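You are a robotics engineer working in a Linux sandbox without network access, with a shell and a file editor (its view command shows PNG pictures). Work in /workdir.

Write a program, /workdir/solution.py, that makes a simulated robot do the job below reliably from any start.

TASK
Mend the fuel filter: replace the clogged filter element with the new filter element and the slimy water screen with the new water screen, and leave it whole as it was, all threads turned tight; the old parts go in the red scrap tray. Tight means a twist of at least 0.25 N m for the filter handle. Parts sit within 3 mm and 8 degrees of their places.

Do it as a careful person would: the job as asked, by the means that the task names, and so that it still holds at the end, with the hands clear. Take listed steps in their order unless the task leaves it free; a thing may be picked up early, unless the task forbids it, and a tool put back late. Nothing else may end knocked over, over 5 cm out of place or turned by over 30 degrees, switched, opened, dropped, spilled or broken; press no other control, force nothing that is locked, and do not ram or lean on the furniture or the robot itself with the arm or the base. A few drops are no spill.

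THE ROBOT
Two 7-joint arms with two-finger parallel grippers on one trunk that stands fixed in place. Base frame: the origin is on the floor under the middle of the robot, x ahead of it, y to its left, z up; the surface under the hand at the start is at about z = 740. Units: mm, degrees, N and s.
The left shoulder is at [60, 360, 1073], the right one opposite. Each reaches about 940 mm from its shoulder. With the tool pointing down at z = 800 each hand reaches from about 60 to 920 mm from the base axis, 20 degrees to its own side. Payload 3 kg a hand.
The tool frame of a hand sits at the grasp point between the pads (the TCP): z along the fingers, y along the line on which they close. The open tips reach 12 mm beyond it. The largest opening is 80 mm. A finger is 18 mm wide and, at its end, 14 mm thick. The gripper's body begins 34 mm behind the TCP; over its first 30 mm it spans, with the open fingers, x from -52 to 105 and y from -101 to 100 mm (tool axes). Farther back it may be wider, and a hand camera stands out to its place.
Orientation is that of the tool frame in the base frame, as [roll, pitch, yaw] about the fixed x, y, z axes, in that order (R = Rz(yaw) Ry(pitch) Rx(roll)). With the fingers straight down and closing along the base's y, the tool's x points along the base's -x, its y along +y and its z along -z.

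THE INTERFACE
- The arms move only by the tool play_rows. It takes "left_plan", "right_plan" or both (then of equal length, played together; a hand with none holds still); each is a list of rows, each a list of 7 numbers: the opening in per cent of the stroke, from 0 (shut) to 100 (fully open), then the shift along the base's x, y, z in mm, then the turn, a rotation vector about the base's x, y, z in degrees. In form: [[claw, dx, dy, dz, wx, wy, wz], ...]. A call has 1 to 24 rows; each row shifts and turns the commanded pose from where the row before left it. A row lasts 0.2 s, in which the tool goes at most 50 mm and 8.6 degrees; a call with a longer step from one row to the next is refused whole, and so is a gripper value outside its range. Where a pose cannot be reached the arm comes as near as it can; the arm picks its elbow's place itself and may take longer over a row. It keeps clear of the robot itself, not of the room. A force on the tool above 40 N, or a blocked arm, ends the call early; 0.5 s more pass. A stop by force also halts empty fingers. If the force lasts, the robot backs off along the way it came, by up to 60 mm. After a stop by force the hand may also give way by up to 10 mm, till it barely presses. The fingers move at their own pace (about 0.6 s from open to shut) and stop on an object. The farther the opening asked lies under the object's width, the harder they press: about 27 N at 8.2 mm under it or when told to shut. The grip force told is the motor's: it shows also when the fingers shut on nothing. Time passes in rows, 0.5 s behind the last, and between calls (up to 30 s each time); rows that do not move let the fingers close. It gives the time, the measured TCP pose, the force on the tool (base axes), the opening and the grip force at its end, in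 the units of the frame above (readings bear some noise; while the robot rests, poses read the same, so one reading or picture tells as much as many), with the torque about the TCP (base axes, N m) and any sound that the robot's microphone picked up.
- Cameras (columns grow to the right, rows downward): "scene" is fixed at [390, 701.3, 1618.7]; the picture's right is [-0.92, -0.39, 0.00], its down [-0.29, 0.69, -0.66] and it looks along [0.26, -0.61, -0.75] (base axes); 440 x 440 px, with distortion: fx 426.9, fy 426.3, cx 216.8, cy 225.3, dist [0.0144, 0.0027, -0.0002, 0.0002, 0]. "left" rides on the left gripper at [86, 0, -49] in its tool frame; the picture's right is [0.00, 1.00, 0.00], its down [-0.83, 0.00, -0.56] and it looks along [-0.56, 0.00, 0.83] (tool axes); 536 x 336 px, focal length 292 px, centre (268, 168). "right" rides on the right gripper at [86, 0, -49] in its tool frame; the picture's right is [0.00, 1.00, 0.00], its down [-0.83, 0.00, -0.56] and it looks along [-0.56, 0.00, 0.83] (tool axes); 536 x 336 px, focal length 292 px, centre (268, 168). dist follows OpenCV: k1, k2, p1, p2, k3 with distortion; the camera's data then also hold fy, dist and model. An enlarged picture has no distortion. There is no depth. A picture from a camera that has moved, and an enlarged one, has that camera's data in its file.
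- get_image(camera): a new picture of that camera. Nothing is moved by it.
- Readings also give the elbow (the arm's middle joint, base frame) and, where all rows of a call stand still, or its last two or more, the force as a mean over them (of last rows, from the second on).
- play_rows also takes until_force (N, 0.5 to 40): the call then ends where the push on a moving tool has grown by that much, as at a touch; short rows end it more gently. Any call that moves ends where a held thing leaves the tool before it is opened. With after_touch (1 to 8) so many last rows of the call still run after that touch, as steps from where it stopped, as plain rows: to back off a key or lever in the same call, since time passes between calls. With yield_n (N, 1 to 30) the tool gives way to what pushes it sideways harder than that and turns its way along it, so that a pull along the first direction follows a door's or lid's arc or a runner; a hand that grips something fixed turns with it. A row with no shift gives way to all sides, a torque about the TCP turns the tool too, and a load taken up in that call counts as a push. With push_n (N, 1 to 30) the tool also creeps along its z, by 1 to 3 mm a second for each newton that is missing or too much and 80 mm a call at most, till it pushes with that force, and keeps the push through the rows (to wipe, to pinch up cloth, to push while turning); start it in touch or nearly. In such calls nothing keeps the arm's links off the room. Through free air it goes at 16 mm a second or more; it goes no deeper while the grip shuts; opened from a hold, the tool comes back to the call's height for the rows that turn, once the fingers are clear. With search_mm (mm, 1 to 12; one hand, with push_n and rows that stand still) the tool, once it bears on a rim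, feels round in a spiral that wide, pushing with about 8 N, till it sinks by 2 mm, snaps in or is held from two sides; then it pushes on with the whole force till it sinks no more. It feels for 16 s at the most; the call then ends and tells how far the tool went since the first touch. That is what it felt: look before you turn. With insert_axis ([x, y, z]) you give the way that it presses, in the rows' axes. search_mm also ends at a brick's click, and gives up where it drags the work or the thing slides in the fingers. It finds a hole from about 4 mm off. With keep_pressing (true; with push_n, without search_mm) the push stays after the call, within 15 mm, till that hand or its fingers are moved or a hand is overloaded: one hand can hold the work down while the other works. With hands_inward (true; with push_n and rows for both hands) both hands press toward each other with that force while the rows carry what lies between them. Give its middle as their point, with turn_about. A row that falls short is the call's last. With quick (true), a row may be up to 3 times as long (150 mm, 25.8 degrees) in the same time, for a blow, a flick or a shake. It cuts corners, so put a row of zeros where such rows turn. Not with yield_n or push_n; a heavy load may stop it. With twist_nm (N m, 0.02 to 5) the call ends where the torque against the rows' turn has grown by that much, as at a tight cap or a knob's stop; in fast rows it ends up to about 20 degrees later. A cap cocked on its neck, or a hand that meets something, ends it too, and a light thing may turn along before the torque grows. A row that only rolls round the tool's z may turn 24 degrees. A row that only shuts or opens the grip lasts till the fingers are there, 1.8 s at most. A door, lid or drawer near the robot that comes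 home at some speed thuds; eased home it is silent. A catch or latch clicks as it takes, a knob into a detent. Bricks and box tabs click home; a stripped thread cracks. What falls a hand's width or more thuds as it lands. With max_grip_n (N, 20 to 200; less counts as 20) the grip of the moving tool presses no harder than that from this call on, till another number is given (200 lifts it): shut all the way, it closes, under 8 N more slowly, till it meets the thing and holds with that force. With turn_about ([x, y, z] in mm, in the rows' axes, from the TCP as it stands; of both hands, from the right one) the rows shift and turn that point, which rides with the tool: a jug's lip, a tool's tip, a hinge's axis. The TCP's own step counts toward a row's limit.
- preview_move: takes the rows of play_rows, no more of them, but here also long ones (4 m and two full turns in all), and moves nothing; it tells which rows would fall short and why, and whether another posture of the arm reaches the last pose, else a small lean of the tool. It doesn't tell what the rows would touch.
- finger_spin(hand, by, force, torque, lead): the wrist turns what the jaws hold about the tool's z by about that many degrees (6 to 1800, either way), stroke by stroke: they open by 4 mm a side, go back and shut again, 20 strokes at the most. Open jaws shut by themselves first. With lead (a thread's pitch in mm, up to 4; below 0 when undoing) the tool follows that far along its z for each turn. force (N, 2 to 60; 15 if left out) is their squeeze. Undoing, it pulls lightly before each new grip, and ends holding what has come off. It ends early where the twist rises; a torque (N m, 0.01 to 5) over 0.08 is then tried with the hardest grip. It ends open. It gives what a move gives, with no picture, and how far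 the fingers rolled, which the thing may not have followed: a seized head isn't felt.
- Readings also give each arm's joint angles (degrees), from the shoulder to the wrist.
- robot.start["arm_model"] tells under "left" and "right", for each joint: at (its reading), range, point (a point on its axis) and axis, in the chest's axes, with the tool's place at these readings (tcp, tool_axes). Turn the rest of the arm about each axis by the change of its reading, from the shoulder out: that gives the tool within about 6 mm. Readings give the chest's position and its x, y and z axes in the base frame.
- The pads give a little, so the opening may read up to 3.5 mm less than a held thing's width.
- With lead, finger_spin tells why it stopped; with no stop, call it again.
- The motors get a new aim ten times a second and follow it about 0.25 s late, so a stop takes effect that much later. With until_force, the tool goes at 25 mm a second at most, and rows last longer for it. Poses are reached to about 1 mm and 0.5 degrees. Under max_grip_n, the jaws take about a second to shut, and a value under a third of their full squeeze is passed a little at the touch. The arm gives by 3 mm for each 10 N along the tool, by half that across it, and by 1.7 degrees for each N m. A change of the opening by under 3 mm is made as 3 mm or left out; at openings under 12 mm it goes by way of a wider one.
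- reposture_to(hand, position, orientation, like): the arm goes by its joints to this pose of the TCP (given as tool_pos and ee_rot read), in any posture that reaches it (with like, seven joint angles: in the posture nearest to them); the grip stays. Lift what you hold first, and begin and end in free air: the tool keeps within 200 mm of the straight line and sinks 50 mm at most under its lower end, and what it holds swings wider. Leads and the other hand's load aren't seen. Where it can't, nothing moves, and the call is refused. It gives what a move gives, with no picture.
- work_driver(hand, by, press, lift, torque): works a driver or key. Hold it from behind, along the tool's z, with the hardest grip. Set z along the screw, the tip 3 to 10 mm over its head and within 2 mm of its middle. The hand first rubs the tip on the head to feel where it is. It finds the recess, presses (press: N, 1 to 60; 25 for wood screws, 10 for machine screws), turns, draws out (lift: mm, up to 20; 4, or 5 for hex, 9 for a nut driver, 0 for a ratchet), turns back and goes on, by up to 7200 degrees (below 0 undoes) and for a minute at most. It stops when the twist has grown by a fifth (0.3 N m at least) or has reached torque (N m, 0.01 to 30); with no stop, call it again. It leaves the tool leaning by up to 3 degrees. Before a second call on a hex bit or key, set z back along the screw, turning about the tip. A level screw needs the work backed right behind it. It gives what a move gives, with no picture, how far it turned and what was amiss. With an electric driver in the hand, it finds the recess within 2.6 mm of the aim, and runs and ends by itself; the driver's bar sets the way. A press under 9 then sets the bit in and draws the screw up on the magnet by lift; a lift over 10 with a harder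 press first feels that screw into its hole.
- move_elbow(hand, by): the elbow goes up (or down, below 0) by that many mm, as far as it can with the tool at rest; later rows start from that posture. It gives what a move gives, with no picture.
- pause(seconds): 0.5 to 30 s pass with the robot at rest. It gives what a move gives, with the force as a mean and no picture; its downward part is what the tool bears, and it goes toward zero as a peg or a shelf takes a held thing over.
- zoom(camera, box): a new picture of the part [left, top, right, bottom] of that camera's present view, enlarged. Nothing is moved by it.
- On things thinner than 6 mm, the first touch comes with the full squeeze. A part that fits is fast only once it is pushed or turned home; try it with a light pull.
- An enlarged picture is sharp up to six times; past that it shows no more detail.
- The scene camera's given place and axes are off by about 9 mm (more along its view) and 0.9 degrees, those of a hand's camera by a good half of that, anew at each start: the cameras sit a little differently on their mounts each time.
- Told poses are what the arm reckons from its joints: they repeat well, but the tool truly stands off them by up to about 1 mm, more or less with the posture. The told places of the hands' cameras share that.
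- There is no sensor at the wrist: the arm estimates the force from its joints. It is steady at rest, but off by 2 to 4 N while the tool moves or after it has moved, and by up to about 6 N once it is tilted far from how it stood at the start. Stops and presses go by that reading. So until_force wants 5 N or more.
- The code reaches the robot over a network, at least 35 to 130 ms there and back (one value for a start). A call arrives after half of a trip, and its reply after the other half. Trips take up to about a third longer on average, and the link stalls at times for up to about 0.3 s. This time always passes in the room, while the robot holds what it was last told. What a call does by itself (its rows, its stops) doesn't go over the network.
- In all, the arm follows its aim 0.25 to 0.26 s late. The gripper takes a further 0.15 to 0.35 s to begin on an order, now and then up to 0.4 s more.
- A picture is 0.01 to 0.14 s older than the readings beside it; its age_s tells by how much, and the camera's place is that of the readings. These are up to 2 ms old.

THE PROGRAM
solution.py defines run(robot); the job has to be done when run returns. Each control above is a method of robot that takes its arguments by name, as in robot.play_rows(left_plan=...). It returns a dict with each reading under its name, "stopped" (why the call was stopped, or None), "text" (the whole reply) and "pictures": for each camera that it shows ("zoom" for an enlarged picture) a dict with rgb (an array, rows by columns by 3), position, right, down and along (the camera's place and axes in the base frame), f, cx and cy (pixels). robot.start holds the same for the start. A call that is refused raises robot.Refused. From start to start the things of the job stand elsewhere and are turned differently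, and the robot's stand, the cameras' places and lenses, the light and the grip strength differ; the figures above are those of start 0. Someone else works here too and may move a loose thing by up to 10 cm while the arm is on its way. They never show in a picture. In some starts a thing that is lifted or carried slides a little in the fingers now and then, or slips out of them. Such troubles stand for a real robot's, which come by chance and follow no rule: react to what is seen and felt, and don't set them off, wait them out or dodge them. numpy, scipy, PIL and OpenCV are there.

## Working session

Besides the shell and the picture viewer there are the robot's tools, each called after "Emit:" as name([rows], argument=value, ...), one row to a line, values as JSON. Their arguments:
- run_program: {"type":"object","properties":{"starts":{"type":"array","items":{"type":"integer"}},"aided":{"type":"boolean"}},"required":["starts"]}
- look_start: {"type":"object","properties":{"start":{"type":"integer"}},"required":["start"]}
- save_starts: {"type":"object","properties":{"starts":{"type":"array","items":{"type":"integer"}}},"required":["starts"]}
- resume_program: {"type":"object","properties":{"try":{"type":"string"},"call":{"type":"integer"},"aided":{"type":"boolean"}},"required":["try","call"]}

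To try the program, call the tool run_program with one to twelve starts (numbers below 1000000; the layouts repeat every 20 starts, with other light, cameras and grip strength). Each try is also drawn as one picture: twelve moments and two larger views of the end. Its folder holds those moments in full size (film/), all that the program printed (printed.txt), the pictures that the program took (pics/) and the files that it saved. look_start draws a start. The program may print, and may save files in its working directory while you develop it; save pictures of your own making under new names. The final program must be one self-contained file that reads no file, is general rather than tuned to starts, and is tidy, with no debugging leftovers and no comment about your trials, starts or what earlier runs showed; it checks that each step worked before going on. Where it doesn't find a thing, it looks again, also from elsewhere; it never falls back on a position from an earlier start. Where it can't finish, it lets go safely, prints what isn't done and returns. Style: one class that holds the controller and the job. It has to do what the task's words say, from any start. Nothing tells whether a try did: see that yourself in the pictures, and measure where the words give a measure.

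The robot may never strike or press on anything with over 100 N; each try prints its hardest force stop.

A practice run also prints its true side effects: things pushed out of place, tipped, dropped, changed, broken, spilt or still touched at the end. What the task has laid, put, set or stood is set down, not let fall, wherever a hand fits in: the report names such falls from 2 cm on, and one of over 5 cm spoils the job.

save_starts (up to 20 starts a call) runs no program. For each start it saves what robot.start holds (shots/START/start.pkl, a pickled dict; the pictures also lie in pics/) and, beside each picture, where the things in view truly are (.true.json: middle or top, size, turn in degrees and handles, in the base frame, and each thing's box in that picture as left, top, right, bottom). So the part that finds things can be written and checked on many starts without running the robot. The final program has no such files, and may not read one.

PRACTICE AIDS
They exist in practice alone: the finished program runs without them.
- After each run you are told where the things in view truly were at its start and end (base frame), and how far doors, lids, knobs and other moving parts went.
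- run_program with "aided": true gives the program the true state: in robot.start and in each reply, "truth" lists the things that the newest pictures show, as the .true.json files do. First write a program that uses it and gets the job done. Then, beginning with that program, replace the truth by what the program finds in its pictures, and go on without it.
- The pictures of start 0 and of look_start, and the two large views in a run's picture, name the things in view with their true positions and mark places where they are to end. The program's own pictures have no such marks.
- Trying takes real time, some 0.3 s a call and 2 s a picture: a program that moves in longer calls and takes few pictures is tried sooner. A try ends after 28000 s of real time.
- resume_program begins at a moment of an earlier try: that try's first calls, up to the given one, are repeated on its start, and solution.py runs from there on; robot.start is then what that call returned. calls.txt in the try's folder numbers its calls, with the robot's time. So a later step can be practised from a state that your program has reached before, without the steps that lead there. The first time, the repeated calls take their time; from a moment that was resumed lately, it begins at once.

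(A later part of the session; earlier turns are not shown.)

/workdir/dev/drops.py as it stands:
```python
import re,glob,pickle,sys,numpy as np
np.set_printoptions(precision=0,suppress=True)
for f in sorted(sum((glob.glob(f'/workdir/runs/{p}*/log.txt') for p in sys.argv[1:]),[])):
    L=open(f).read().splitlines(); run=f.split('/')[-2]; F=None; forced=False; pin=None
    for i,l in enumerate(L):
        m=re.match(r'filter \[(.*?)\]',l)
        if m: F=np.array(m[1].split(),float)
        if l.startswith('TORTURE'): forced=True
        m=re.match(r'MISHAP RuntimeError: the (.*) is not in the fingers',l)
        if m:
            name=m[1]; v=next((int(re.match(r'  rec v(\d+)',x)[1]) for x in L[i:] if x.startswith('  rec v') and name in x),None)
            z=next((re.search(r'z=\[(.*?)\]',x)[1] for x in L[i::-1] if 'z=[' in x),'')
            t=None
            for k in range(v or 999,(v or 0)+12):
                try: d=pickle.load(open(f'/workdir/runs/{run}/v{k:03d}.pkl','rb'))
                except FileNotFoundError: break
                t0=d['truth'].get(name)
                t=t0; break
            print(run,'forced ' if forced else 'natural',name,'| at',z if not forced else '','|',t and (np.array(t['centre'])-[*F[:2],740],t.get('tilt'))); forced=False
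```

Emit:
run_program(starts=[90,91,92,93,94,95,96,97,98,99,100,101], aided=true)

```text
start 90: the program ran to its end; ended at 902 s after 547 calls; force stops 0; side effects: fs element old was dropped, not set down; picture: runs/025_start90/film.png
truly, at the start (base frame, mm): new water screen middle [649.0, -284.0, 752.0], turned -165.0 degrees; new filter element middle [782.0, -118.0, 768.0], turned 19.0 degrees; spring plate middle [690.0, -40.0, 871.0], turned -90.0 degrees; filter cover middle [690.0, -40.0, 841.0], turned -90.0 degrees; filter handle middle [690.0, -40.0, 915.0], turned -90.0 degrees; clogged filter element middle [690.0, -40.0, 834.0], turned -90.0 degrees; slimy water screen middle [690.0, -40.0, 794.0], turned -90.0 degrees; red scrap tray top [719.0, 203.0, 744.0], turned -97.0 degrees
truly, at the end (base frame, mm): new water screen middle [691.0, -39.0, 794.0], turned -158.0 degrees; new filter element middle [691.0, -39.0, 834.0], turned 14.0 degrees; spring plate middle [690.0, -39.0, 871.0], turned -90.0 degrees; filter cover middle [690.0, -39.0, 841.0], turned -84.0 degrees; filter handle middle [690.0, -40.0, 915.0], turned 81.0 degrees; clogged filter element middle [711.0, 149.0, 771.0], turned -30.0 degrees; slimy water screen middle [721.0, 230.0, 756.0], turned -5.0 degrees; red scrap tray top [719.0, 203.0, 744.0], turned -97.0 degrees
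Mishap: the filter cover is not in the fingers.
Mishap: the clogged filter element is not in the fingers.
Mishap: the slimy water screen is not in the fingers.
Mishap: the filter cover is not in the fingers.
The filter is mended, and the old parts are scrapped.

start 91: the program ran to its end; ended at 1004 s after 639 calls; force stops 0; side effects: none; picture: runs/025_start91/film.png
truly, at the start (base frame, mm): new water screen middle [766.0, -209.0, 752.0], turned -79.0 degrees; new filter element middle [878.0, -211.0, 768.0], turned -121.0 degrees; spring plate middle [690.0, -40.0, 871.0], turned -90.0 degrees; filter cover middle [690.0, -40.0, 841.0], turned -90.0 degrees; filter handle middle [690.0, -40.0, 915.0], turned -90.0 degrees; clogged filter element middle [690.0, -40.0, 834.0], turned -90.0 degrees; slimy water screen middle [690.0, -40.0, 794.0], turned -90.0 degrees; red scrap tray top [653.0, 257.0, 744.0], turned -70.0 degrees; scrap tray middle [653.0, 257.0, 757.0], turned -70.0 degrees
truly, at the end (base frame, mm): new water screen middle [690.0, -39.0, 794.0], turned -74.0 degrees; new filter element middle [690.0, -39.0, 834.0], turned -121.0 degrees; spring plate middle [691.0, -39.0, 871.0], turned -90.0 degrees; filter cover middle [691.0, -39.0, 841.0], turned -89.0 degrees; filter handle middle [690.0, -40.0, 915.0], turned -14.0 degrees; clogged filter element middle [670.0, 210.0, 772.0], turned -90.0 degrees; slimy water screen middle [641.0, 284.0, 756.0], turned -111.0 degrees; red scrap tray top [653.0, 257.0, 744.0], turned -70.0 degrees
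Mishap: the filter cover is not in the fingers.
Mishap: the filter handle is not in the fingers.
Mishap: the filter handle is not in the fingers.
Mishap: the filter handle is not in the fingers.
Mishap: the handle does not turn.
The filter is mended, and the old parts are scrapped.

start 92: the program ran to its end; ended at 983 s after 621 calls; force stops 0; side effects: none; picture: runs/025_start92/film.png
truly, at the start (base frame, mm): new water screen middle [534.0, -140.0, 752.0], turned 157.0 degrees; new filter element middle [605.0, -266.0, 768.0], turned -144.0 degrees; spring plate middle [640.0, 10.0, 871.0], turned -90.0 degrees; filter cover middle [640.0, 10.0, 841.0], turned -90.0 degrees; filter handle middle [640.0, 10.0, 915.0], turned -90.0 degrees; clogged filter element middle [640.0, 10.0, 834.0], turned -90.0 degrees; slimy water screen middle [640.0, 10.0, 794.0], turned -90.0 degrees; red scrap tray top [585.0, 297.0, 744.0], turned -112.0 degrees
truly, at the end (base frame, mm): new water screen middle [640.0, 11.0, 794.0], turned 161.0 degrees; new filter element middle [640.0, 11.0, 834.0], turned -143.0 degrees; spring plate middle [640.0, 10.0, 871.0], turned -90.0 degrees; filter cover middle [640.0, 10.0, 841.0], turned -147.0 degrees; filter handle middle [640.0, 10.0, 915.0], turned 61.0 degrees; clogged filter element middle [564.0, 248.0, 772.0], turned -90.0 degrees; slimy water screen middle [582.0, 316.0, 771.0], turned -152.0 degrees; red scrap tray top [585.0, 297.0, 744.0], turned -112.0 degrees; scrap tray middle [585.0, 297.0, 757.0], turned -112.0 degrees
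Mishap: the slimy water screen is not in the fingers.
Mishap: the filter cover is not in the fingers.
Mishap: the filter cover is not in the fingers.
The filter is mended, and the old parts are scrapped.

start 93: the program ran to its end; ended at 862 s after 513 calls; force stops 0; side effects: none; picture: runs/025_start93/film.png
truly, at the start (base frame, mm): new water screen middle [776.0, -3.0, 752.0], turned -88.0 degrees; new filter element middle [611.0, -112.0, 768.0], turned -166.0 degrees; spring plate middle [640.0, 60.0, 871.0], turned -90.0 degrees; filter cover middle [640.0, 60.0, 841.0], turned -90.0 degrees; filter handle middle [640.0, 60.0, 915.0], turned -90.0 degrees; clogged filter element middle [640.0, 60.0, 834.0], turned -90.0 degrees; slimy water screen middle [640.0, 60.0, 794.0], turned -90.0 degrees; red scrap tray top [630.0, 326.0, 744.0], turned -128.0 degrees; scrap tray middle [630.0, 326.0, 757.0], turned -128.0 degrees; leaflet middle [873.0, 336.0, 873.0], turned -94.0 degrees
truly, at the end (base frame, mm): new water screen middle [640.0, 60.0, 794.0], turned -93.0 degrees; new filter element middle [641.0, 60.0, 834.0], turned -143.0 degrees; spring plate middle [640.0, 61.0, 871.0], turned -94.0 degrees; filter cover middle [640.0, 59.0, 841.0], turned -90.0 degrees; filter handle middle [640.0, 60.0, 915.0], turned 59.0 degrees; clogged filter element middle [597.0, 283.0, 772.0], turned -90.0 degrees; slimy water screen middle [645.0, 349.0, 756.0], turned -109.0 degrees; red scrap tray top [630.0, 326.0, 744.0], turned -128.0 degrees
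Mishap: the spring plate is not in the fingers.
Mishap: the spring plate is not in the fingers.
Mishap: the spring plate is not in the fingers.
The filter is mended, and the old parts are scrapped.

start 94: the program ran to its end; ended at 1201 s after 762 calls; force stops 0; side effects: fs element old was dropped, not set down; fs screen old was dropped, not set down; picture: runs/025_start94/film.png
truly, at the start (base frame, mm): new water screen middle [757.0, -93.0, 752.0], turned -127.0 degrees; new filter element middle [564.0, -37.0, 768.0], turned -22.0 degrees; spring plate middle [790.0, 60.0, 871.0], turned -90.0 degrees; filter cover middle [790.0, 60.0, 841.0], turned -90.0 degrees; filter handle middle [790.0, 60.0, 915.0], turned -90.0 degrees; clogged filter element middle [790.0, 60.0, 834.0], turned -90.0 degrees; slimy water screen middle [790.0, 60.0, 794.0], turned -90.0 degrees; red scrap tray top [719.0, 343.0, 744.0], turned -67.0 degrees
truly, at the end (base frame, mm): new water screen middle [791.0, 61.0, 794.0], turned -132.0 degrees; new filter element middle [790.0, 60.0, 834.0], turned -33.0 degrees; spring plate middle [790.0, 61.0, 871.0], turned -89.0 degrees; filter cover middle [789.0, 61.0, 841.0], turned -87.0 degrees; filter handle middle [790.0, 60.0, 915.0], turned 59.0 degrees; clogged filter element middle [740.0, 304.0, 772.0], turned 24.0 degrees; slimy water screen middle [706.0, 271.0, 771.0], turned -66.0 degrees; red scrap tray top [719.0, 343.0, 744.0], turned -67.0 degrees
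Mishap: the clogged filter element is not in the fingers.
Mishap: the slimy water screen is not in the fingers.
Mishap: neither hand can take the clogged filter element.
Mishap: neither hand can take the slimy water screen.
Mishap: the new water screen is not in the fingers.
Mishap: the new filter element is not where it was expected.
The filter is mended, and the old parts are scrapped.

start 95: the program ran to its end; ended at 979 s after 714 calls; force stops 0; side effects: fs handle was dropped, not set down; fs element old was dropped, not set down; picture: runs/025_start95/film.png
truly, at the start (base frame, mm): new water screen middle [637.0, -260.0, 752.0], turned -110.0 degrees; new filter element middle [677.0, -96.0, 768.0], turned -168.0 degrees; spring plate middle [640.0, 10.0, 871.0], turned -90.0 degrees; filter cover middle [640.0, 10.0, 841.0], turned -90.0 degrees; filter handle middle [640.0, 10.0, 915.0], turned -90.0 degrees; clogged filter element middle [640.0, 10.0, 834.0], turned -90.0 degrees; slimy water screen middle [640.0, 10.0, 794.0], turned -90.0 degrees; red scrap tray top [652.0, 291.0, 744.0], turned -77.0 degrees; scrap tray middle [652.0, 291.0, 757.0], turned -77.0 degrees
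truly, at the end (base frame, mm): new water screen middle [640.0, 11.0, 794.0], turned -108.0 degrees; new filter element middle [641.0, 10.0, 834.0], turned -161.0 degrees; spring plate middle [640.0, 10.0, 871.0], turned -91.0 degrees; filter cover middle [640.0, 11.0, 841.0], turned -90.0 degrees; filter handle middle [640.0, 10.0, 915.0], turned 120.0 degrees; clogged filter element middle [617.0, 340.0, 772.0], turned -95.0 degrees; slimy water screen middle [655.0, 265.0, 756.0], turned -91.0 degrees; red scrap tray top [652.0, 291.0, 744.0], turned -77.0 degrees
Mishap: the filter handle is not in the fingers.
Mishap: the clogged filter element is not in the fingers.
Mishap: the clogged filter element is not in the fingers.
Mishap: the clogged filter element is not in the fingers.
The filter is mended, and the old parts are scrapped.

start 96: the program ran to its end; ended at 945 s after 607 calls; force stops 0; side effects: fs element old was dropped, not set down; fs handle was dropped, not set down; picture: runs/025_start96/film.png
truly, at the start (base frame, mm): new water screen middle [757.0, -38.0, 752.0], turned 73.0 degrees; new filter element middle [622.0, -158.0, 768.0], turned 24.0 degrees; spring plate middle [640.0, 10.0, 871.0], turned -90.0 degrees; filter cover middle [640.0, 10.0, 841.0], turned -90.0 degrees; filter handle middle [640.0, 10.0, 915.0], turned -90.0 degrees; clogged filter element middle [640.0, 10.0, 834.0], turned -90.0 degrees; slimy water screen middle [640.0, 10.0, 794.0], turned -90.0 degrees; red scrap tray top [539.0, 265.0, 744.0], turned -71.0 degrees; scrap tray middle [539.0, 265.0, 757.0], turned -71.0 degrees
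truly, at the end (base frame, mm): new water screen middle [641.0, 11.0, 794.0], turned 49.0 degrees; new filter element middle [640.0, 11.0, 834.0], turned 20.0 degrees; spring plate middle [640.0, 10.0, 871.0], turned -91.0 degrees; filter cover middle [640.0, 11.0, 841.0], turned -90.0 degrees; filter handle middle [640.0, 10.0, 915.0], turned 55.0 degrees; clogged filter element middle [519.0, 315.0, 772.0], turned 35.0 degrees; slimy water screen middle [544.0, 237.0, 756.0], turned -90.0 degrees; red scrap tray top [540.0, 265.0, 744.0], turned -71.0 degrees; scrap tray middle [540.0, 265.0, 757.0], turned -71.0 degrees
Mishap: the filter handle is not in the fingers.
Mishap: the clogged filter element is not in the fingers.
Mishap: the clogged filter element is not in the fingers.
Mishap: the spring plate is not where it was expected.
The filter is mended, and the old parts are scrapped.

start 97: the program ran to its end; ended at 902 s after 621 calls; force stops 0; side effects: none; picture: runs/025_start97/film.png
truly, at the start (base frame, mm): new water screen middle [818.0, -211.0, 752.0], turned 150.0 degrees; new filter element middle [745.0, -344.0, 768.0], turned 26.0 degrees; spring plate middle [790.0, -40.0, 871.0], turned -90.0 degrees; filter cover middle [790.0, -40.0, 841.0], turned -90.0 degrees; filter handle middle [790.0, -40.0, 915.0], turned -90.0 degrees; clogged filter element middle [790.0, -40.0, 834.0], turned -90.0 degrees; slimy water screen middle [790.0, -40.0, 794.0], turned -90.0 degrees; red scrap tray top [802.0, 209.0, 744.0], turned -53.0 degrees
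truly, at the end (base frame, mm): new water screen middle [791.0, -40.0, 794.0], turned 173.0 degrees; new filter element middle [790.0, -39.0, 834.0], turned 25.0 degrees; spring plate middle [791.0, -40.0, 871.0], turned -91.0 degrees; filter cover middle [789.0, -40.0, 841.0], turned -89.0 degrees; filter handle middle [790.0, -40.0, 915.0], turned 4.0 degrees; clogged filter element middle [817.0, 148.0, 772.0], turned -82.0 degrees; slimy water screen middle [783.0, 228.0, 756.0], turned -80.0 degrees; red scrap tray top [802.0, 209.0, 744.0], turned -53.0 degrees
Mishap: the filter handle is not in the fingers.
Mishap: the spring plate is not in the fingers.
Mishap: the clogged filter element is not in the fingers.
The filter is mended, and the old parts are scrapped.

start 98: the program ran to its end; ended at 785 s after 487 calls; force stops 0; side effects: fs element old was dropped, not set down; picture: runs/025_start98/film.png
truly, at the start (base frame, mm): new water screen middle [457.0, -106.0, 752.0], turned -69.0 degrees; new filter element middle [731.0, -327.0, 768.0], turned -154.0 degrees; spring plate middle [640.0, 10.0, 871.0], turned -90.0 degrees; filter cover middle [640.0, 10.0, 841.0], turned -90.0 degrees; filter handle middle [640.0, 10.0, 915.0], turned -90.0 degrees; clogged filter element middle [640.0, 10.0, 834.0], turned -90.0 degrees; slimy water screen middle [640.0, 10.0, 794.0], turned -90.0 degrees; red scrap tray top [692.0, 254.0, 744.0], turned -95.0 degrees; scrap tray middle [692.0, 254.0, 757.0], turned -95.0 degrees
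truly, at the end (base frame, mm): new water screen middle [640.0, 10.0, 794.0], turned -72.0 degrees; new filter element middle [641.0, 10.0, 834.0], turned -150.0 degrees; spring plate middle [640.0, 9.0, 871.0], turned -89.0 degrees; filter cover middle [640.0, 10.0, 841.0], turned -90.0 degrees; filter handle middle [640.0, 10.0, 915.0], turned 61.0 degrees; clogged filter element middle [688.0, 198.0, 772.0], turned -90.0 degrees; slimy water screen middle [697.0, 283.0, 756.0], turned -101.0 degrees; red scrap tray top [692.0, 254.0, 744.0], turned -95.0 degrees
Mishap: the clogged filter element is not in the fingers.
Mishap: the clogged filter element is not in the fingers.
Mishap: the clogged filter element is not in the fingers.
The filter is mended, and the old parts are scrapped.

start 99: the program ran to its end; ended at 1118 s after 784 calls; force stops 0; side effects: none; picture: runs/025_start99/film.png
truly, at the start (base frame, mm): new water screen middle [620.0, -154.0, 752.0], turned -92.0 degrees; new filter element middle [838.0, -131.0, 768.0], turned 69.0 degrees; spring plate middle [690.0, -40.0, 871.0], turned -90.0 degrees; filter cover middle [690.0, -40.0, 841.0], turned -90.0 degrees; filter handle middle [690.0, -40.0, 915.0], turned -90.0 degrees; clogged filter element middle [690.0, -40.0, 834.0], turned -90.0 degrees; slimy water screen middle [690.0, -40.0, 794.0], turned -90.0 degrees; red scrap tray top [541.0, 187.0, 744.0], turned -81.0 degrees; scrap tray middle [541.0, 187.0, 757.0], turned -81.0 degrees
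truly, at the end (base frame, mm): new water screen middle [690.0, -39.0, 794.0], turned -94.0 degrees; new filter element middle [690.0, -39.0, 834.0], turned 65.0 degrees; spring plate middle [691.0, -40.0, 871.0], turned -14.0 degrees; filter cover middle [691.0, -40.0, 841.0], turned -90.0 degrees; filter handle middle [690.0, -40.0, 915.0], turned 20.0 degrees; clogged filter element middle [551.0, 136.0, 772.0], turned -90.0 degrees; slimy water screen middle [537.0, 216.0, 756.0], turned -79.0 degrees; red scrap tray top [542.0, 186.0, 744.0], turned -81.0 degrees; scrap tray middle [542.0, 186.0, 757.0], turned -81.0 degrees
Mishap: the filter handle is not in the fingers.
Mishap: the handle does not turn.
Mishap: the handle does not turn.
Mishap: the filter handle is not in the fingers.
Mishap: the spring plate is not in the fingers.
Mishap: the fingers missed the spring plate.
The filter is mended, and the old parts are scrapped.

start 100: the program ran to its end; ended at 847 s after 548 calls; force stops 0; side effects: none; picture: runs/025_start100/film.png
truly, at the start (base frame, mm): new water screen middle [546.0, -2.0, 752.0], turned 167.0 degrees; new filter element middle [927.0, -230.0, 768.0], turned 175.0 degrees; spring plate middle [740.0, 10.0, 871.0], turned -90.0 degrees; filter cover middle [740.0, 10.0, 841.0], turned -90.0 degrees; filter handle middle [740.0, 10.0, 915.0], turned -90.0 degrees; clogged filter element middle [740.0, 10.0, 834.0], turned -90.0 degrees; slimy water screen middle [740.0, 10.0, 794.0], turned -90.0 degrees; red scrap tray top [646.0, 285.0, 744.0], turned -57.0 degrees; scrap tray middle [646.0, 285.0, 757.0], turned -57.0 degrees
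truly, at the end (base frame, mm): new water screen middle [741.0, 10.0, 794.0], turned -155.0 degrees; new filter element middle [740.0, 10.0, 834.0], turned -177.0 degrees; spring plate middle [739.0, 10.0, 871.0], turned -89.0 degrees; filter cover middle [739.0, 10.0, 841.0], turned 60.0 degrees; filter handle middle [740.0, 10.0, 915.0], turned -137.0 degrees; clogged filter element middle [676.0, 243.0, 772.0], turned -90.0 degrees; slimy water screen middle [630.0, 309.0, 756.0], turned 7.0 degrees; red scrap tray top [646.0, 285.0, 744.0], turned -57.0 degrees
Mishap: the handle does not turn.
Mishap: the filter handle has moved.
Mishap: the spring plate is not in the fingers.
Mishap: the slimy water screen is not in the fingers.
Mishap: the new water screen is not in the fingers.
Mishap: the spring plate has moved.
Mishap: neither hand can take the spring plate.
The filter is mended, and the old parts are scrapped.

start 101: the program ran to its end; ended at 385 s after 278 calls; force stops 0; side effects: none; picture: runs/025_start101/film.png
truly, at the start (base frame, mm): new water screen middle [776.0, -162.0, 752.0], turned 116.0 degrees; new filter element middle [563.0, -84.0, 768.0], turned 113.0 degrees; spring plate middle [740.0, 10.0, 871.0], turned -90.0 degrees; filter cover middle [740.0, 10.0, 841.0], turned -90.0 degrees; filter handle middle [740.0, 10.0, 915.0], turned -90.0 degrees; clogged filter element middle [740.0, 10.0, 834.0], turned -90.0 degrees; slimy water screen middle [740.0, 10.0, 794.0], turned -90.0 degrees; red scrap tray top [737.0, 263.0, 744.0], turned -85.0 degrees; scrap tray middle [737.0, 263.0, 757.0], turned -85.0 degrees
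truly, at the end (base frame, mm): new water screen middle [776.0, -162.0, 752.0], turned 116.0 degrees; new filter element middle [563.0, -84.0, 768.0], turned 113.0 degrees; spring plate middle [740.0, 10.0, 871.0], turned -90.0 degrees; filter cover middle [740.0, 10.0, 841.0], turned -90.0 degrees; filter handle middle [740.0, 10.0, 921.0], turned 128.0 degrees; clogged filter element middle [740.0, 10.0, 834.0], turned -90.0 degrees; slimy water screen middle [740.0, 10.0, 794.0], turned -90.0 degrees; red scrap tray top [737.0, 263.0, 744.0], turned -85.0 degrees
Mishap: the filter handle is not in the fingers.
Mishap: the handle does not turn.
Mishap: the filter handle has moved.
Mishap: the handle does not turn.
Mishap: the filter handle has moved.
Mishap: the handle does not turn.
Not done: take the clogged filter element to the scrap tray; take the slimy water screen to the scrap tray; take the new water screen to the post; take the new filter element to the post; take the filter handle to the post; tighten the handle.
```

```bash
cd /workdir && grep -v 'post shift' runs/025_start101/log.txt | cut -c1-230 | tail -52; echo ======; grep -v 'post shift' runs/025_start100/log.txt | cut -c1-230 | grep -A32 '^filter'
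```

```text
  rec v47 new water screen n=1 s=0.06 at [650.7 373.3 767. ] err [-125.3  535.3   15.    90. ]
  rec v48 new water screen n=1 s=0.05 at [736.1 355.9 771. ] err [-39.9 517.9  19.   90. ]
  rec v52 new water screen n=2 s=0.75 at [ 772.  -163.6  752. ] err [-4.  -1.6 -0.   0. ]
  rec v53 new water screen n=1 s=0.11 at [744.   74.3 767. ] err [-32.  236.3  15.   90. ]
  rec v54 new water screen n=1 s=0.09 at [875.1 416.4 767. ] err [ 99.1 578.4  15.   90. ]
  rec v55 new water screen n=1 s=0.11 at [910.5 414.5 767. ] err [134.5 576.5  15.   90. ]
  rec v58 new water screen n=1 s=1.19 at [ 774.6 -159.2  752. ] err [-1.4  2.8 -0.   0. ]
  rec v62 new filter element n=2 s=0.94 at [562.1 -78.9 767.9] err [-0.9  5.1 -0.1  0. ]
[102] t=138 plan filter handle -> None cpu=0.1 ('left', 18, 0, 90, [65.0, -50.0, -41.0, 138.0, -30.0, 85.0, -51.0], [])
  rec v63 filter handle n=1 s=1.02 at [739.1  12.1 914.8] err [-0.9  2.1  0.   0.3]
   [110] t=151 left z=[739.7, 6.9, 919.2] F=[4.5, -2.6, -0.7] Tz=-0.06 w=21.6 {'until_force': 8} stopped in row 3 (left hand): the force on the tool changed by as much 
   [119] t=164 left z=[739.6, 8.4, 921.5] F=[1.0, -1.4, 1.1] Tz=-0.2 w=21.6 {'until_force': 8} stopped in row 3 (left hand): the force on the tool changed by as much 
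   [128] t=177 left z=[739.6, 8.3, 922.4] F=[0.0, -2.2, 2.0] Tz=-0.07 w=21.6 {'until_force': 8} stopped in row 3 (left hand): the force on the tool changed by as much 
   [136] t=189 left z=[739.6, 8.9, 923.3] F=[-0.7, -0.3, -0.2] Tz=-0.11 w=21.6 {'until_force': 8} stopped in row 3 (left hand): the force on the tool changed by as much 
   [143] t=200 left z=[739.6, 8.1, 924.1] F=[0.5, -1.5, 1.1] Tz=-0.19 w=21.6 {'until_force': 8} stopped in row 3 (left hand): the force on the tool changed by as much 
   [152] t=213 left z=[739.7, 7.6, 924.1] F=[0.6, -1.2, 0.1] Tz=-0.02 w=21.6 {'until_force': 8} stopped in row 3 (left hand): the force on the tool changed by as much 
   [161] t=226 left z=[739.6, 7.8, 925.6] F=[-1.3, -0.2, 0.7] Tz=-0.18 w=21.6 {'until_force': 8} stopped in row 3 (left hand): the force on the tool changed by as much 
   [170] t=239 left z=[739.6, 8.0, 925.9] F=[-1.6, -1.8, 1.7] Tz=-0.19 w=21.6 {'until_force': 8} stopped in row 3 (left hand): the force on the tool changed by as much 
TORTURE drop filter handle at [739.3   8.5 951.1]
MISHAP RuntimeError: the filter handle is not in the fingers [183]
  rec v67 filter handle n=2 s=0.85 at [739.1  12.9 920. ] err [-0.9  2.9 -0.7  0.1]
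  rec v69 filter handle n=2 s=1.00 at [740.3  14.  919.1] err [ 0.4  4.  -1.6  3.9]
  rec v70 filter handle n=1 s=0.13 at [ 375.1 -594.4  753.7] err [-364.9 -604.4 -167.5  180. ]
  rec v71 filter handle n=1 s=0.03 at [929.   20.  750.7] err [ 188.9    9.8 -170.3   90. ]
  rec v72 filter handle n=1 s=0.18 at [947.7  16.4 751.8] err [ 207.7    6.2 -169.3  114.5]
  rec v74 filter handle n=2 s=0.08 at [739.7  83.9 753.7] err [  -0.3   73.9 -167.5  180. ]
  rec v76 filter handle n=2 s=0.09 at [743.5  81.5 756. ] err [   3.4   71.6 -164.8   36.8]
  rec v77 filter handle n=1 s=0.04 at [861.1  90.  753.7] err [ 121.1   80.  -167.5  180. ]
  rec v78 filter handle n=1 s=0.04 at [860.4  87.8 754.6] err [ 120.1   77.8 -166.3   69.9]
  rec v82 filter handle n=2 s=0.91 at [739.4  13.4 917.9] err [-0.6  3.4 -2.9  0.1]
[213] t=286 plan filter handle -> None cpu=0.2 ('right', 18, 0, -93, [25.0, -36.0, -13.0, 140.0, -8.0, 76.0, -70.0], [])
  rec v85 filter handle n=1 s=1.14 at [739.9  10.3 921.5] err [-0.1  0.3  0.8  0.2]
   [222] t=298 right z=[740.0, 10.0, 925.6] F=[-0.4, 0.2, 2.6] Tz=-1.07 w=26.5 {'twist_nm': 1.5} stopped in row 5 (right hand): the torque grew by the amount asked; th 
   [223] t=299 right z=[740.1, 10.2, 925.5] F=[0.7, 0.4, 1.5] Tz=-0.11 w=21.8 {'until_force': 8} stopped in row 4 (right hand): the force on the tool changed by as muc 
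MISHAP RuntimeError: the handle does not turn [224]
[231] t=312 plan filter handle -> None cpu=0.1 ('left', 18, 0, 86, [52.0, -43.0, -33.0, 139.0, -22.0, 80.0, -63.0], [])
  rec v88 filter handle n=1 s=1.08 at [739.3  11.9 920.9] err [-0.7  1.9  0.1  0.3]
MISHAP RuntimeError: the filter handle has moved [233]
[240] t=326 plan filter handle -> None cpu=0.2 ('right', 18, 0, -79, [5.0, -35.0, 3.0, 140.0, 2.0, 75.0, -94.0], [])
  rec v91 filter handle n=1 s=1.11 at [739.9  10.1 922.4] err [-0.1  0.1  1.6  0.2]
   [247] t=337 right z=[740.0, 10.6, 926.8] F=[1.1, 1.5, 0.9] Tz=-1.08 w=26.0 {'twist_nm': 1.5} stopped in row 5 (right hand): the torque grew by the amount asked; th 
   [248] t=338 right z=[739.9, 10.3, 926.6] F=[-1.5, -2.0, 2.0] Tz=-0.06 w=21.6 {'until_force': 8} stopped in row 3 (right hand): the force on the tool changed by as muc 
MISHAP RuntimeError: the handle does not turn [249]
[256] t=352 plan filter handle -> None cpu=0.2 ('left', 18, 0, 102, [67.0, -51.0, -42.0, 138.0, -32.0, 86.0, -38.0], [])
  rec v94 filter handle n=1 s=1.06 at [739.6  12.1 920.3] err [-0.4  2.1 -0.4  0.3]
MISHAP RuntimeError: the filter handle has moved [258]
[265] t=366 plan filter handle -> None cpu=0.4 ('right', 18, 0, 115, [39.0, -39.0, -23.0, 140.0, -15.0, 77.0, 89.0], [])
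  rec v97 filter handle n=1 s=1.07 at [739.3  11.3 920.8] err [-0.7  1.3  0.   0.2]
   [273] t=377 right z=[739.8, 10.8, 925.1] F=[-2.8, 0.0, 1.3] Tz=-1.14 w=26.8 {'twist_nm': 1.5} stopped in row 5 (right hand): the torque grew by the amount asked; th 
   [274] t=378 right z=[739.8, 10.7, 925.1] F=[-1.1, 0.0, 1.9] Tz=0.02 w=21.8 {'until_force': 8} stopped in row 3 (right hand): the force on the tool changed by as muc 
MISHAP RuntimeError: the handle does not turn [275]
end t 385.1 cpu 72.822561202 calls 278 pics 97
======
filter [739.9  10.  739.8] err [-0.1  0.  -0.2  0. ] scores [ 68.  14.  14.   9. 139. 196.  96.  98.  87.] {'left': array([-4.7,  6. , -2.9, -0.3,  0.3,  0.2]), 'right': array([ 0.7, -2.1, -2.6, -0.2, -0.2, -0.1])}
  rec v12 leaflet n=2 s=1.16 at [1036.6  165.6  873.7] err [0.6 1.6 0.9 0. ]
  rec v15 scrap tray n=1 s=1.28 at [645.3 287.7 757.5] err [-0.7  2.7 -0. ]
  rec v17 new water screen n=2 s=1.18 at [545.9  -1.3 751.9] err [-0.1  0.7 -0.1  0. ]
  rec v19 new filter element n=2 s=0.81 at [ 926.5 -230.7  768. ] err [-0.5 -0.7 -0.   0. ]
  rec v20 new filter element n=1 s=0.10 at [1037.5  -89.   768. ] err [110.5 141.   -0.   90. ]
  rec v21 new filter element n=1 s=0.07 at [915.9 -93.7 768. ] err [-11.1 136.3  -0.   90. ]
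  rec v23 new filter element n=2 s=0.19 at [ 958.6 -253.6  768. ] err [ 31.6 -23.6  -0.   90. ]
  rec v27 new filter element n=2 s=0.98 at [ 927.6 -230.   767.9] err [ 0.6 -0.  -0.1  0. ]
[61] t=104 plan filter handle -> None cpu=0.1 ('left', 18, 0, 91, [65.0, -50.0, -41.0, 138.0, -30.0, 85.0, -50.0], [])
  rec v30 filter handle n=1 s=1.05 at [739.4  10.7 913.5] err [-0.6  0.7 -1.3  0.3]
   [71] t=120 left z=[739.9, 9.6, 919.4] F=[6.8, -2.5, 0.7] Tz=-0.07 w=21.6 {'until_force': 8} stopped in row 3 (left hand): the force on the tool changed by as much 
   [78] t=132 left z=[739.8, 9.8, 921.1] F=[1.0, -1.4, 0.3] Tz=-0.13 w=22.0 {'until_force': 8} stopped in row 3 (left hand): the force on the tool changed by as much 
   [86] t=144 left z=[740.0, 9.4, 921.8] F=[2.5, -1.9, 0.3] Tz=0.0 w=21.6 {'until_force': 8} stopped in row 3 (left hand): the force on the tool changed by as much 
   [94] t=156 left z=[740.2, 9.1, 921.5] F=[2.4, -2.7, 0.5] Tz=-0.06 w=21.6 {'until_force': 8} stopped in row 4 (left hand): the force on the tool changed by as much 
   [102] t=168 left z=[740.1, 9.9, 922.4] F=[3.7, -2.6, -0.2] Tz=0.04 w=21.6 {'until_force': 8} stopped in row 3 (left hand): the force on the tool changed by as much 
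   [110] t=180 left z=[740.1, 9.6, 923.3] F=[3.3, -2.2, -0.5] Tz=-0.15 w=21.6 {'until_force': 8} stopped in row 4 (left hand): the force on the tool changed by as much 
   [115] t=190 left z=[739.9, 9.4, 924.4] F=[1.9, -2.9, -1.1] Tz=-0.16 w=21.6 {'until_force': 8} stopped in row 3 (left hand): the force on the tool changed by as much 
   [123] t=202 left z=[739.8, 10.0, 924.3] F=[-0.2, -0.4, 1.1] Tz=-0.05 w=22.0 {'until_force': 8} stopped in row 3 (left hand): the force on the tool changed by as much 
   [131] t=214 left z=[739.7, 10.4, 927.9] F=[0.6, -0.7, -1.2] Tz=-0.15 w=21.6 {'until_force': 8} stopped in row 3 (left hand): the force on the tool changed by as much 
   [139] t=224 left z=[740.1, 10.0, 925.7] F=[0.8, 0.5, -0.3] Tz=-1.22 w=28.1 {'twist_nm': 1.5} stopped in row 5 (left hand): the torque grew by the amount asked; the 
   [140] t=225 left z=[740.2, 10.1, 925.7] F=[0.9, 0.3, -0.1] Tz=-0.08 w=22.0 {'until_force': 8} stopped in row 3 (left hand): the force on the tool changed by as much 
MISHAP RuntimeError: the handle does not turn [141]
[147] t=236 plan filter handle -> None cpu=0.2 ('right', 18, 0, -90, [25.0, -36.0, -13.0, 140.0, -8.0, 76.0, -73.0], [])
  rec v33 filter handle n=1 s=1.14 at [739.3   9.  921.2] err [-0.7 -1.   0.5  0.3]
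MISHAP RuntimeError: the filter handle has moved [149]
[156] t=251 plan filter handle -> None cpu=0.2 ('left', 18, 0, 108, [65.0, -50.0, -41.0, 138.0, -30.0, 85.0, -33.0], [])
  rec v36 filter handle n=1 s=1.03 at [739.4  10.6 919.5] err [-0.6  0.6 -1.3  0.2]
   [170] t=275 left z=[460.2, 109.4, 757.5] F=[0.1, 1.1, -0.5] Tz=-0.04 w=22.0 {'until_force': 7} stopped in row 21 (left hand): the force on the tool changed by as muc 
  release filter handle [460.2 109.4 757.5] [0.1, 1.1, -0.5]
  rec v37 filter handle n=1 s=1.18 at [460.3 110.2 753.8] err [0.3 0.2 0.  0. ]
[180] t=290 plan filter cover -> table cpu=1.1 ('right', 117.5, 0, -165, [19.0, -36.0, -7.0, 140.0, -4.0, 75.0, -1.0], array([ 440. , -110. ,  857.5]))
  rec v40 filter cover n=1 s=1.04 at [738.9   9.9 841.6] err [-1.1 -0.1  0.9  0.3]
```

```bash
cd /workdir && for s in 90 91 92 93 94 95 96 97 98 99 100; do echo == $s; grep 'TORTURE\|held thing left' runs/025_start$s/log.txt | cut -c1-110; done; python dev/drops.py 025
```

```text
== 90
TORTURE drop filter cover at [494.2 324.7 996.3]
TORTURE drop clogged filter element at [702.1  68.8 963.6]
TORTURE drop slimy water screen at [722.6 265.  852.9]
   [423] t=702 left z=[524.7, 268.0, 1004.6] F=[1.0, 0.5, 0.7] Tz=-0.24 w=22.0 {} stopped in row 4 (left hand)
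== 91
TORTURE drop filter cover at [ 689.9  -39.4 1045.7]
TORTURE drop filter handle at [635.5 -36.3 932.8]
   [447] t=709 right z=[470.6, -54.6, 821.2] F=[-3.0, 2.1, 0.8] Tz=-0.46 w=50.0 {} stopped in row 1 (right han
TORTURE drop filter handle at [674.9 -63.4 937.9]
== 92
TORTURE drop slimy water screen at [613.  210.  918.3]
TORTURE drop filter cover at [ 778.5 -200.   931.8]
TORTURE drop filter cover at [ 797.6 -206.1  822.1]
== 93
TORTURE drop spring plate at [641.3  59.6 948.1]
TORTURE drop spring plate at [640.7  59.9 947.8]
TORTURE drop spring plate at [567.6 -89.7 899.8]
== 94
TORTURE drop clogged filter element at [757.4 216.5 960.8]
TORTURE drop slimy water screen at [742.8 242.6 887.1]
TORTURE drop new water screen at [761.  -10.  925.5]
== 95
   [138] t=243 left z=[522.1, 10.8, 896.0] F=[0.5, -0.5, -0.6] Tz=0.15 w=12.4 {} stopped in row 5 (left hand):
TORTURE drop clogged filter element at [641.1   9.4 973.9]
TORTURE drop clogged filter element at [653.7 123.6 965.2]
TORTURE drop clogged filter element at [646.8 317.9 834.8]
== 96
TORTURE drop filter handle at [589.5  11.  928.2]
TORTURE drop clogged filter element at [639.2   9.6 974.3]
TORTURE drop clogged filter element at [617.8  60.1 969.6]
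== 97
TORTURE drop filter handle at [603.3 -40.3 847. ]
TORTURE drop spring plate at [709.   -9.8 931.4]
TORTURE drop clogged filter element at [834.6 165.3 896.2]
== 98
TORTURE drop clogged filter element at [640.2   6.3 973.5]
TORTURE drop clogged filter element at [686.8 198.9 956. ]
TORTURE drop clogged filter element at [686.2 199.  834.5]
== 99
TORTURE drop filter handle at [689.5 -40.2 951.8]
TORTURE drop filter handle at [690.  -38.8 951.9]
TORTURE drop spring plate at [613.8 -74.9 931.7]
== 100
TORTURE drop spring plate at [ 517.  -246.6  851.1]
TORTURE drop slimy water screen at [737.2  14.1 949.3]
TORTURE drop new water screen at [546.   -1.9 806.1]
025_start100 forced  spring plate | at  | (array([-245., -283.,    9.]), 0)
025_start100 forced  slimy water screen | at  | (array([-241.,  171.,   12.]), 180)
025_start100 forced  new water screen | at  | (array([-193.,  -12.,   12.]), 0)
025_start101 forced  filter handle | at  | (array([  0.,  -1., 181.]), 0)
025_start90 forced  filter cover | at  | (array([-214.,  393.,   59.]), 0)
025_start90 forced  clogged filter element | at  | (array([ 32., 208.,  32.]), 90)
025_start90 forced  slimy water screen | at  | (array([ 40., 273.,  16.]), 0)
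025_start90 natural filter cover | at 524.7, 268.0, 1004.6 | (array([-187.,  343.,   59.]), 0)
025_start91 forced  filter cover | at  | (array([  0.,  -0., 101.]), 0)
025_start91 forced  filter handle | at  | (array([-59.,  88.,  11.]), 90)
025_start91 natural filter handle | at 690.0, -39.8, 898.9 | (array([-213.,  -38.,   11.]), 90)
025_start91 forced  filter handle | at  | (array([  0.,  -0., 181.]), 0)
025_start92 forced  slimy water screen | at  | (array([-162.,  287.,   27.]), 90)
025_start92 forced  filter cover | at  | (array([ 232., -190.,   36.]), 90)
025_start92 forced  filter cover | at  | (array([ 200., -237.,   36.]), 90)
025_start93 forced  spring plate | at  | (array([ -2.,   0., 131.]), 0)
025_start93 forced  spring plate | at  | (array([ -1.,   0., 131.]), 0)
025_start93 forced  spring plate | at  | (array([ -84., -170.,    9.]), 0)
025_start94 forced  clogged filter element | at  | (array([-63., 239.,  32.]), 90)
025_start94 forced  slimy water screen | at  | (array([-85., 211.,  31.]), 90)
025_start94 forced  new water screen | at  | (array([-59., -91.,  16.]), 9)
025_start95 natural filter handle | at 522.1, 10.8, 896.0 | (array([-213.,  -79.,   11.]), 90)
025_start95 forced  clogged filter element | at  | (array([-1., -0., 94.]), 0)
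025_start95 forced  clogged filter element | at  | (array([ 53., 125.,  28.]), 0)
025_start95 forced  clogged filter element | at  | (array([ -1., 338.,  32.]), 0)
025_start96 forced  filter handle | at  | (array([-92.,   0.,  14.]), 0)
025_start96 forced  clogged filter element | at  | (array([ 1.,  0., 94.]), 0)
025_start96 forced  clogged filter element | at  | (array([-173.,   37.,   28.]), 90)
025_start97 forced  filter handle | at  | (array([-208.,   -2.,   14.]), 0)
025_start97 forced  spring plate | at  | (array([-114.,   42.,    9.]), 0)
025_start97 forced  clogged filter element | at  | (array([ 45., 206.,  32.]), 0)
025_start98 forced  clogged filter element | at  | (array([-0.,  1., 94.]), 0)
025_start98 forced  clogged filter element | at  | (array([ 47., 192.,  32.]), 0)
025_start98 forced  clogged filter element | at  | (array([ 29., 199.,  32.]), 0)
025_start99 forced  filter handle | at  | (array([  0.,  -1., 181.]), 0)
025_start99 forced  filter handle | at  | (array([-108.,  -57.,   11.]), 90)
025_start99 forced  spring plate | at  | (array([-143.,  -71.,   17.]), 26)
```

```bash
cd /workdir && ls runs/025_start95 | grep -v '^v[0-9]'; ls runs/025_start95/film; grep -v 'post shift\|^  rec' runs/025_start95/log.txt | cut -c1-200 | sed -n 9,80p; python dev/drops.py 021 022 024 | grep natural
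```

```text
calls.txt
film
film.png
log.txt
pics
printed.txt
solution.py
00_0s.png
01_50s.png
02_87s.png
03_138s.png
04_173s.png
05_246s.png
06_306s.png
07_431s.png
08_536s.png
09_740s.png
10_868s.png
11_979s.png
   [119] t=215 left z=[640.2, 11.3, 923.8] F=[-2.5, 1.7, -0.4] Tz=-0.04 w=21.7 {'until_force': 8} stopped in row 3 (left hand): the force on the tool changed by as much 
   [127] t=227 left z=[640.2, 10.6, 925.1] F=[-4.6, 1.2, -0.4] Tz=-0.14 w=21.7 {'until_force': 8} stopped in row 3 (left hand): the force on the tool changed by as much 
   [138] t=243 left z=[522.1, 10.8, 896.0] F=[0.5, -0.5, -0.6] Tz=0.15 w=12.4 {} stopped in row 5 (left hand): the held thing left the tool; the comman 
MISHAP RuntimeError: the filter handle is not in the fingers [138]
[209] t=319 plan filter cover -> table cpu=1.0 ('right', 117.5, 0, 0, [7.0, -35.0, 2.0, 140.0, 1.0, 75.0, -172.0], array([ 540. , -430. ,  857.5]))
  pinch filter cover 31.4 31.2 [0.1, -0.9, 0.6]
   [220] t=340 right z=[540.7, -429.4, 858.9] F=[1.3, -0.2, 0.4] Tz=0.01 w=31.4 {'until_force': 7} stopped in row 21 (right hand): the force on the tool changed by as mu 
  release filter cover [ 540.7 -429.4  858.9] [1.3, -0.2, 0.4]
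[240] t=364 plan spring plate -> table cpu=1.3 ('left', 20, 0, 0, [7.0, -35.0, 2.0, 140.0, 1.0, 75.0, -171.0], array([450.,  30., 760.]))
  pinch spring plate 24.8 31.9 [-0.2, 1.2, 0.6]
   [253] t=383 left z=[450.3, 29.8, 759.4] F=[0.7, -0.1, -0.1] Tz=-0.05 w=24.8 {'until_force': 7} stopped in row 21 (left hand): the force on the tool changed by as muc 
  release spring plate [450.3  29.8 759.4] [0.7, -0.1, -0.1]
[273] t=407 plan clogged filter element -> scrap tray cpu=1.3 ('left', 46, 50, 15, [8.0, -29.0, -6.0, 141.0, -42.0, 24.0, -130.0], array([664.6, 238.7, 790. ]))
  pinch clogged filter element 55.2 32.6 [0.5, -2.7, 1.0]
TORTURE drop clogged filter element at [641.1   9.4 973.9]
MISHAP RuntimeError: the clogged filter element is not in the fingers [285]
[304] t=443 plan clogged filter element -> scrap tray cpu=1.4 ('left', 46, 50, 45, [-2.0, -33.0, 3.0, 141.0, -49.0, 44.0, -106.0], array([664.6, 238.7, 790. ]))
  pinch clogged filter element 55.5 33.1 [-1.1, 1.0, 1.5]
TORTURE drop clogged filter element at [653.7 123.6 965.2]
MISHAP RuntimeError: the clogged filter element is not in the fingers [315]
[334] t=482 plan slimy water screen -> scrap tray cpu=0.7 ('left', 21, 25, 0, [-7.0, -21.0, 3.0, 132.0, -74.0, -5.0, -107.0], array([658.6, 265.1, 765. ]))
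  pinch slimy water screen 52.8 32.9 [0.9, -0.6, -0.3]
  tray same True held err [ 3.5 -0.2 -0.2  0.3]
   [352] t=509 left z=[658.5, 264.6, 764.6] F=[0.4, -1.1, 1.2] Tz=-0.08 w=53.1 {'until_force': 7} stopped in row 21 (left hand): the force on the tool changed by as muc 
  release slimy water screen [658.5 264.6 764.6] [0.4, -1.1, 1.2]
[372] t=532 plan clogged filter element -> scrap tray cpu=0.5 ('left', 46, 50, -41, [-24.0, -36.0, 33.0, 138.0, 68.0, 44.0, 110.0], array([640.5, 344. , 790. ]))
  pinch clogged filter element 55.4 33.1 [0.7, 0.8, -0.9]
TORTURE drop clogged filter element at [646.8 317.9 834.8]
MISHAP RuntimeError: the clogged filter element is not in the fingers [385]
[403] t=569 plan clogged filter element -> scrap tray cpu=0.4 ('left', 46, 50, 124, [21.0, -33.0, -6.0, 131.0, -37.0, 119.0, -46.0], array([617.1, 338.7, 790. ]))
  pinch clogged filter element 54.7 32.5 [1.6, -0.7, -1.4]
  tray same True held err [ 1.1 -0.8  0.2  0.2]
   [417] t=587 left z=[617.6, 338.6, 790.7] F=[0.8, 1.1, -1.0] Tz=0.17 w=54.7 {'until_force': 7} stopped in row 20 (left hand): the force on the tool changed by as muc 
  release clogged filter element [617.6 338.6 790.7] [0.8, 1.1, -1.0]
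[437] t=607 plan new water screen -> post cpu=0.4 ('right', 21, 50, -30, [41.0, -36.0, -31.0, 138.0, -69.0, 50.0, -105.0], array([641.4,  10.2, 803. ]))
  pinch new water screen 52.5 31.4 [0.3, -1.2, 1.4]
   [459] t=643 right z=[640.6, 10.2, 804.0] F=[-1.1, -2.7, 1.0] Tz=0.28 w=52.5 {'until_force': 7} stopped in row 16 (right hand): the force on the tool changed by as mu 
  release new water screen [640.6  10.2 804. ] [-1.1, -2.7, 1.0]
[481] t=665 plan new filter element -> post cpu=0.3 ('right', 46, 50, 71, [-33.0, -43.0, 34.0, 138.0, 74.0, 78.0, 88.0], array([641.4,  10.1, 852. ]))
  pinch new filter element 55.0 32.5 [2.2, 0.6, -1.7]
  release new filter element [640.8   9.7 851.6] [-2.5, 0.7, 4.1]
[517] t=711 plan spring plate -> post cpu=0.4 ('left', 20, 0, -105, [51.0, -43.0, -32.0, 139.0, -22.0, 80.0, 105.0], array([641.4,  10.1, 882. ]))
  pinch spring plate 24.9 33.0 [1.1, 0.3, -0.1]
   [534] t=731 left z=[640.9, 9.0, 917.1] F=[0.5, 1.3, 0.3] Tz=-0.06 w=24.9 {'until_force': 7} stopped in row 15 (left hand): the force on the tool changed by as muc 
   [535] t=735 left z=[640.0, 10.2, 882.1] F=[1.9, -1.1, 0.1] Tz=0.19 w=24.9 {'push_n': 10, 'search_mm': 7, 'insert_axis': [0, 0, -1]} stopped in row 3 (left hand): it sank and bears again, or is held
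  release spring plate [640.   10.2 882.1] [1.9, -1.1, 0.1]
[555] t=757 plan filter cover -> post cpu=0.5 ('right', 117.5, 0, 120, [31.0, -37.0, -17.0, 140.0, -10.0, 76.0, 80.0], array([641.3,  10.1, 899.5]))
  pinch filter cover 31.4 32.0 [0.0, -0.3, 0.4]
   [574] t=790 right z=[640.2, 11.4, 900.3] F=[0.1, -0.1, 0.5] Tz=0.14 w=31.4 {'until_force': 7} stopped in row 12 (right hand): the force on the tool changed by as mu 
  release filter cover [640.2  11.4 900.3] [0.1, -0.1, 0.5]
[592] t=799 plan filter handle -> post cpu=0.0 None
[594] t=811 plan filter handle -> table cpu=0.8 ('left', 22, 60, 72, [-35.0, -43.0, 32.0, 136.0, 47.0, 99.0, -121.0], array([448.6,  54.7, 763.4]))
  pinch filter handle 59.8 32.3 [0.6, 0.6, -0.2]
   [605] t=829 left z=[448.3, 53.9, 764.1] F=[1.9, -1.4, -1.5] Tz=0.11 w=59.8 {'until_force': 7} stopped in row 20 (left hand): the force on the tool changed by as muc 
  release filter handle [448.3  53.9 764.1] [1.9, -1.4, -1.5]
[614] t=841 plan filter handle -> post cpu=0.3 ('left', 18, 0, 161, [68.0, -52.0, -43.0, 138.0, -33.0, 87.0, 22.0], array([641.3,  10.1, 919. ]))
   [631] t=860 left z=[640.8, 10.0, 925.1] F=[0.3, -0.5, -0.6] Tz=-0.11 w=21.7 {'until_force': 7} stopped in row 10 (left hand): the force on the tool changed by as muc 
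  release filter handle [640.8  10.  925.1] [0.3, -0.5, -0.6]
[641] t=870 plan filter handle -> None cpu=0.1 ('left', 18, 0, 149, [-17.0, -38.0, 21.0, 140.0, 13.0, 77.0, -34.0], [])
   [701] t=966 left z=[640.1, 10.4, 919.3] F=[0.2, 0.0, -1.5] Tz=-0.07 w=21.6 {'twist_nm': 0.5} stopped in row 5 (left hand): the torque grew by the amount asked; the 
end t 979.2 cpu 205.494922437 calls 714 pics 260
021_start52 natural new filter element | at 606.7, -265.9, 830.8 | (array([ -34., -275.,   28.]), 0)
021_start54 natural filter cover | at 480.6, 360.8, 903.5 | (array([-311.,  298.,   59.]), 0)
021_start54 natural new filter element | at 569.3, -32.3, 834.4 | (array([-226.,  -98.,   28.]), 0)
021_start56 natural filter cover | at 799.5, -220.3, 902.1 | (array([ 160., -230.,   59.]), 0)
021_start56 natural clogged filter element | at 639.4, 9.0, 939.0 | (array([ 0.,  1., 94.]), 0)
021_start65 natural slimy water screen | at 639.4, 9.8, 894.5 | (array([ 0.,  1., 54.]), 0)
021_start67 natural filter cover | at 532.7, 286.2, 1002.3 | (array([-188.,  524.,   36.]), 90)
021_start67 natural new filter element | at 556.9, -210.2, 830.9 | (array([ -76., -122.,   28.]), 0)
021_start67 natural new filter element | at 604.3, -149.9, 958.1 | (array([ -92., -112.,   28.]), 90)
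022_start61 natural filter cover | at 741.5, 12.1, 982.0 | (array([ -1.,  -0., 101.]), 0)
022_start71 natural clogged filter element | at 692.2, -40.0, 974.0 | (array([-0., -0., 94.]), 0)
022_start73 natural filter handle | at 449.7, 60.1, 863.3 | (array([-166.,    0.,   14.]), 0)
022_start73 natural filter cover | at 639.7, 59.2, 882.7 | (array([ 130., -270.,   59.]), 0)
022_start77 natural filter cover | at 480.1, -178.0, 903.6 | (array([-307., -139.,   59.]), 0)
024_start86 natural clogged filter element | at 649.2, 190.3, 837.7 | (array([ 15., 233.,  32.]), 0)
024_start86 natural filter cover | at 758.9, -290.1, 903.0 | (array([ 118., -251.,   59.]), 0)
```

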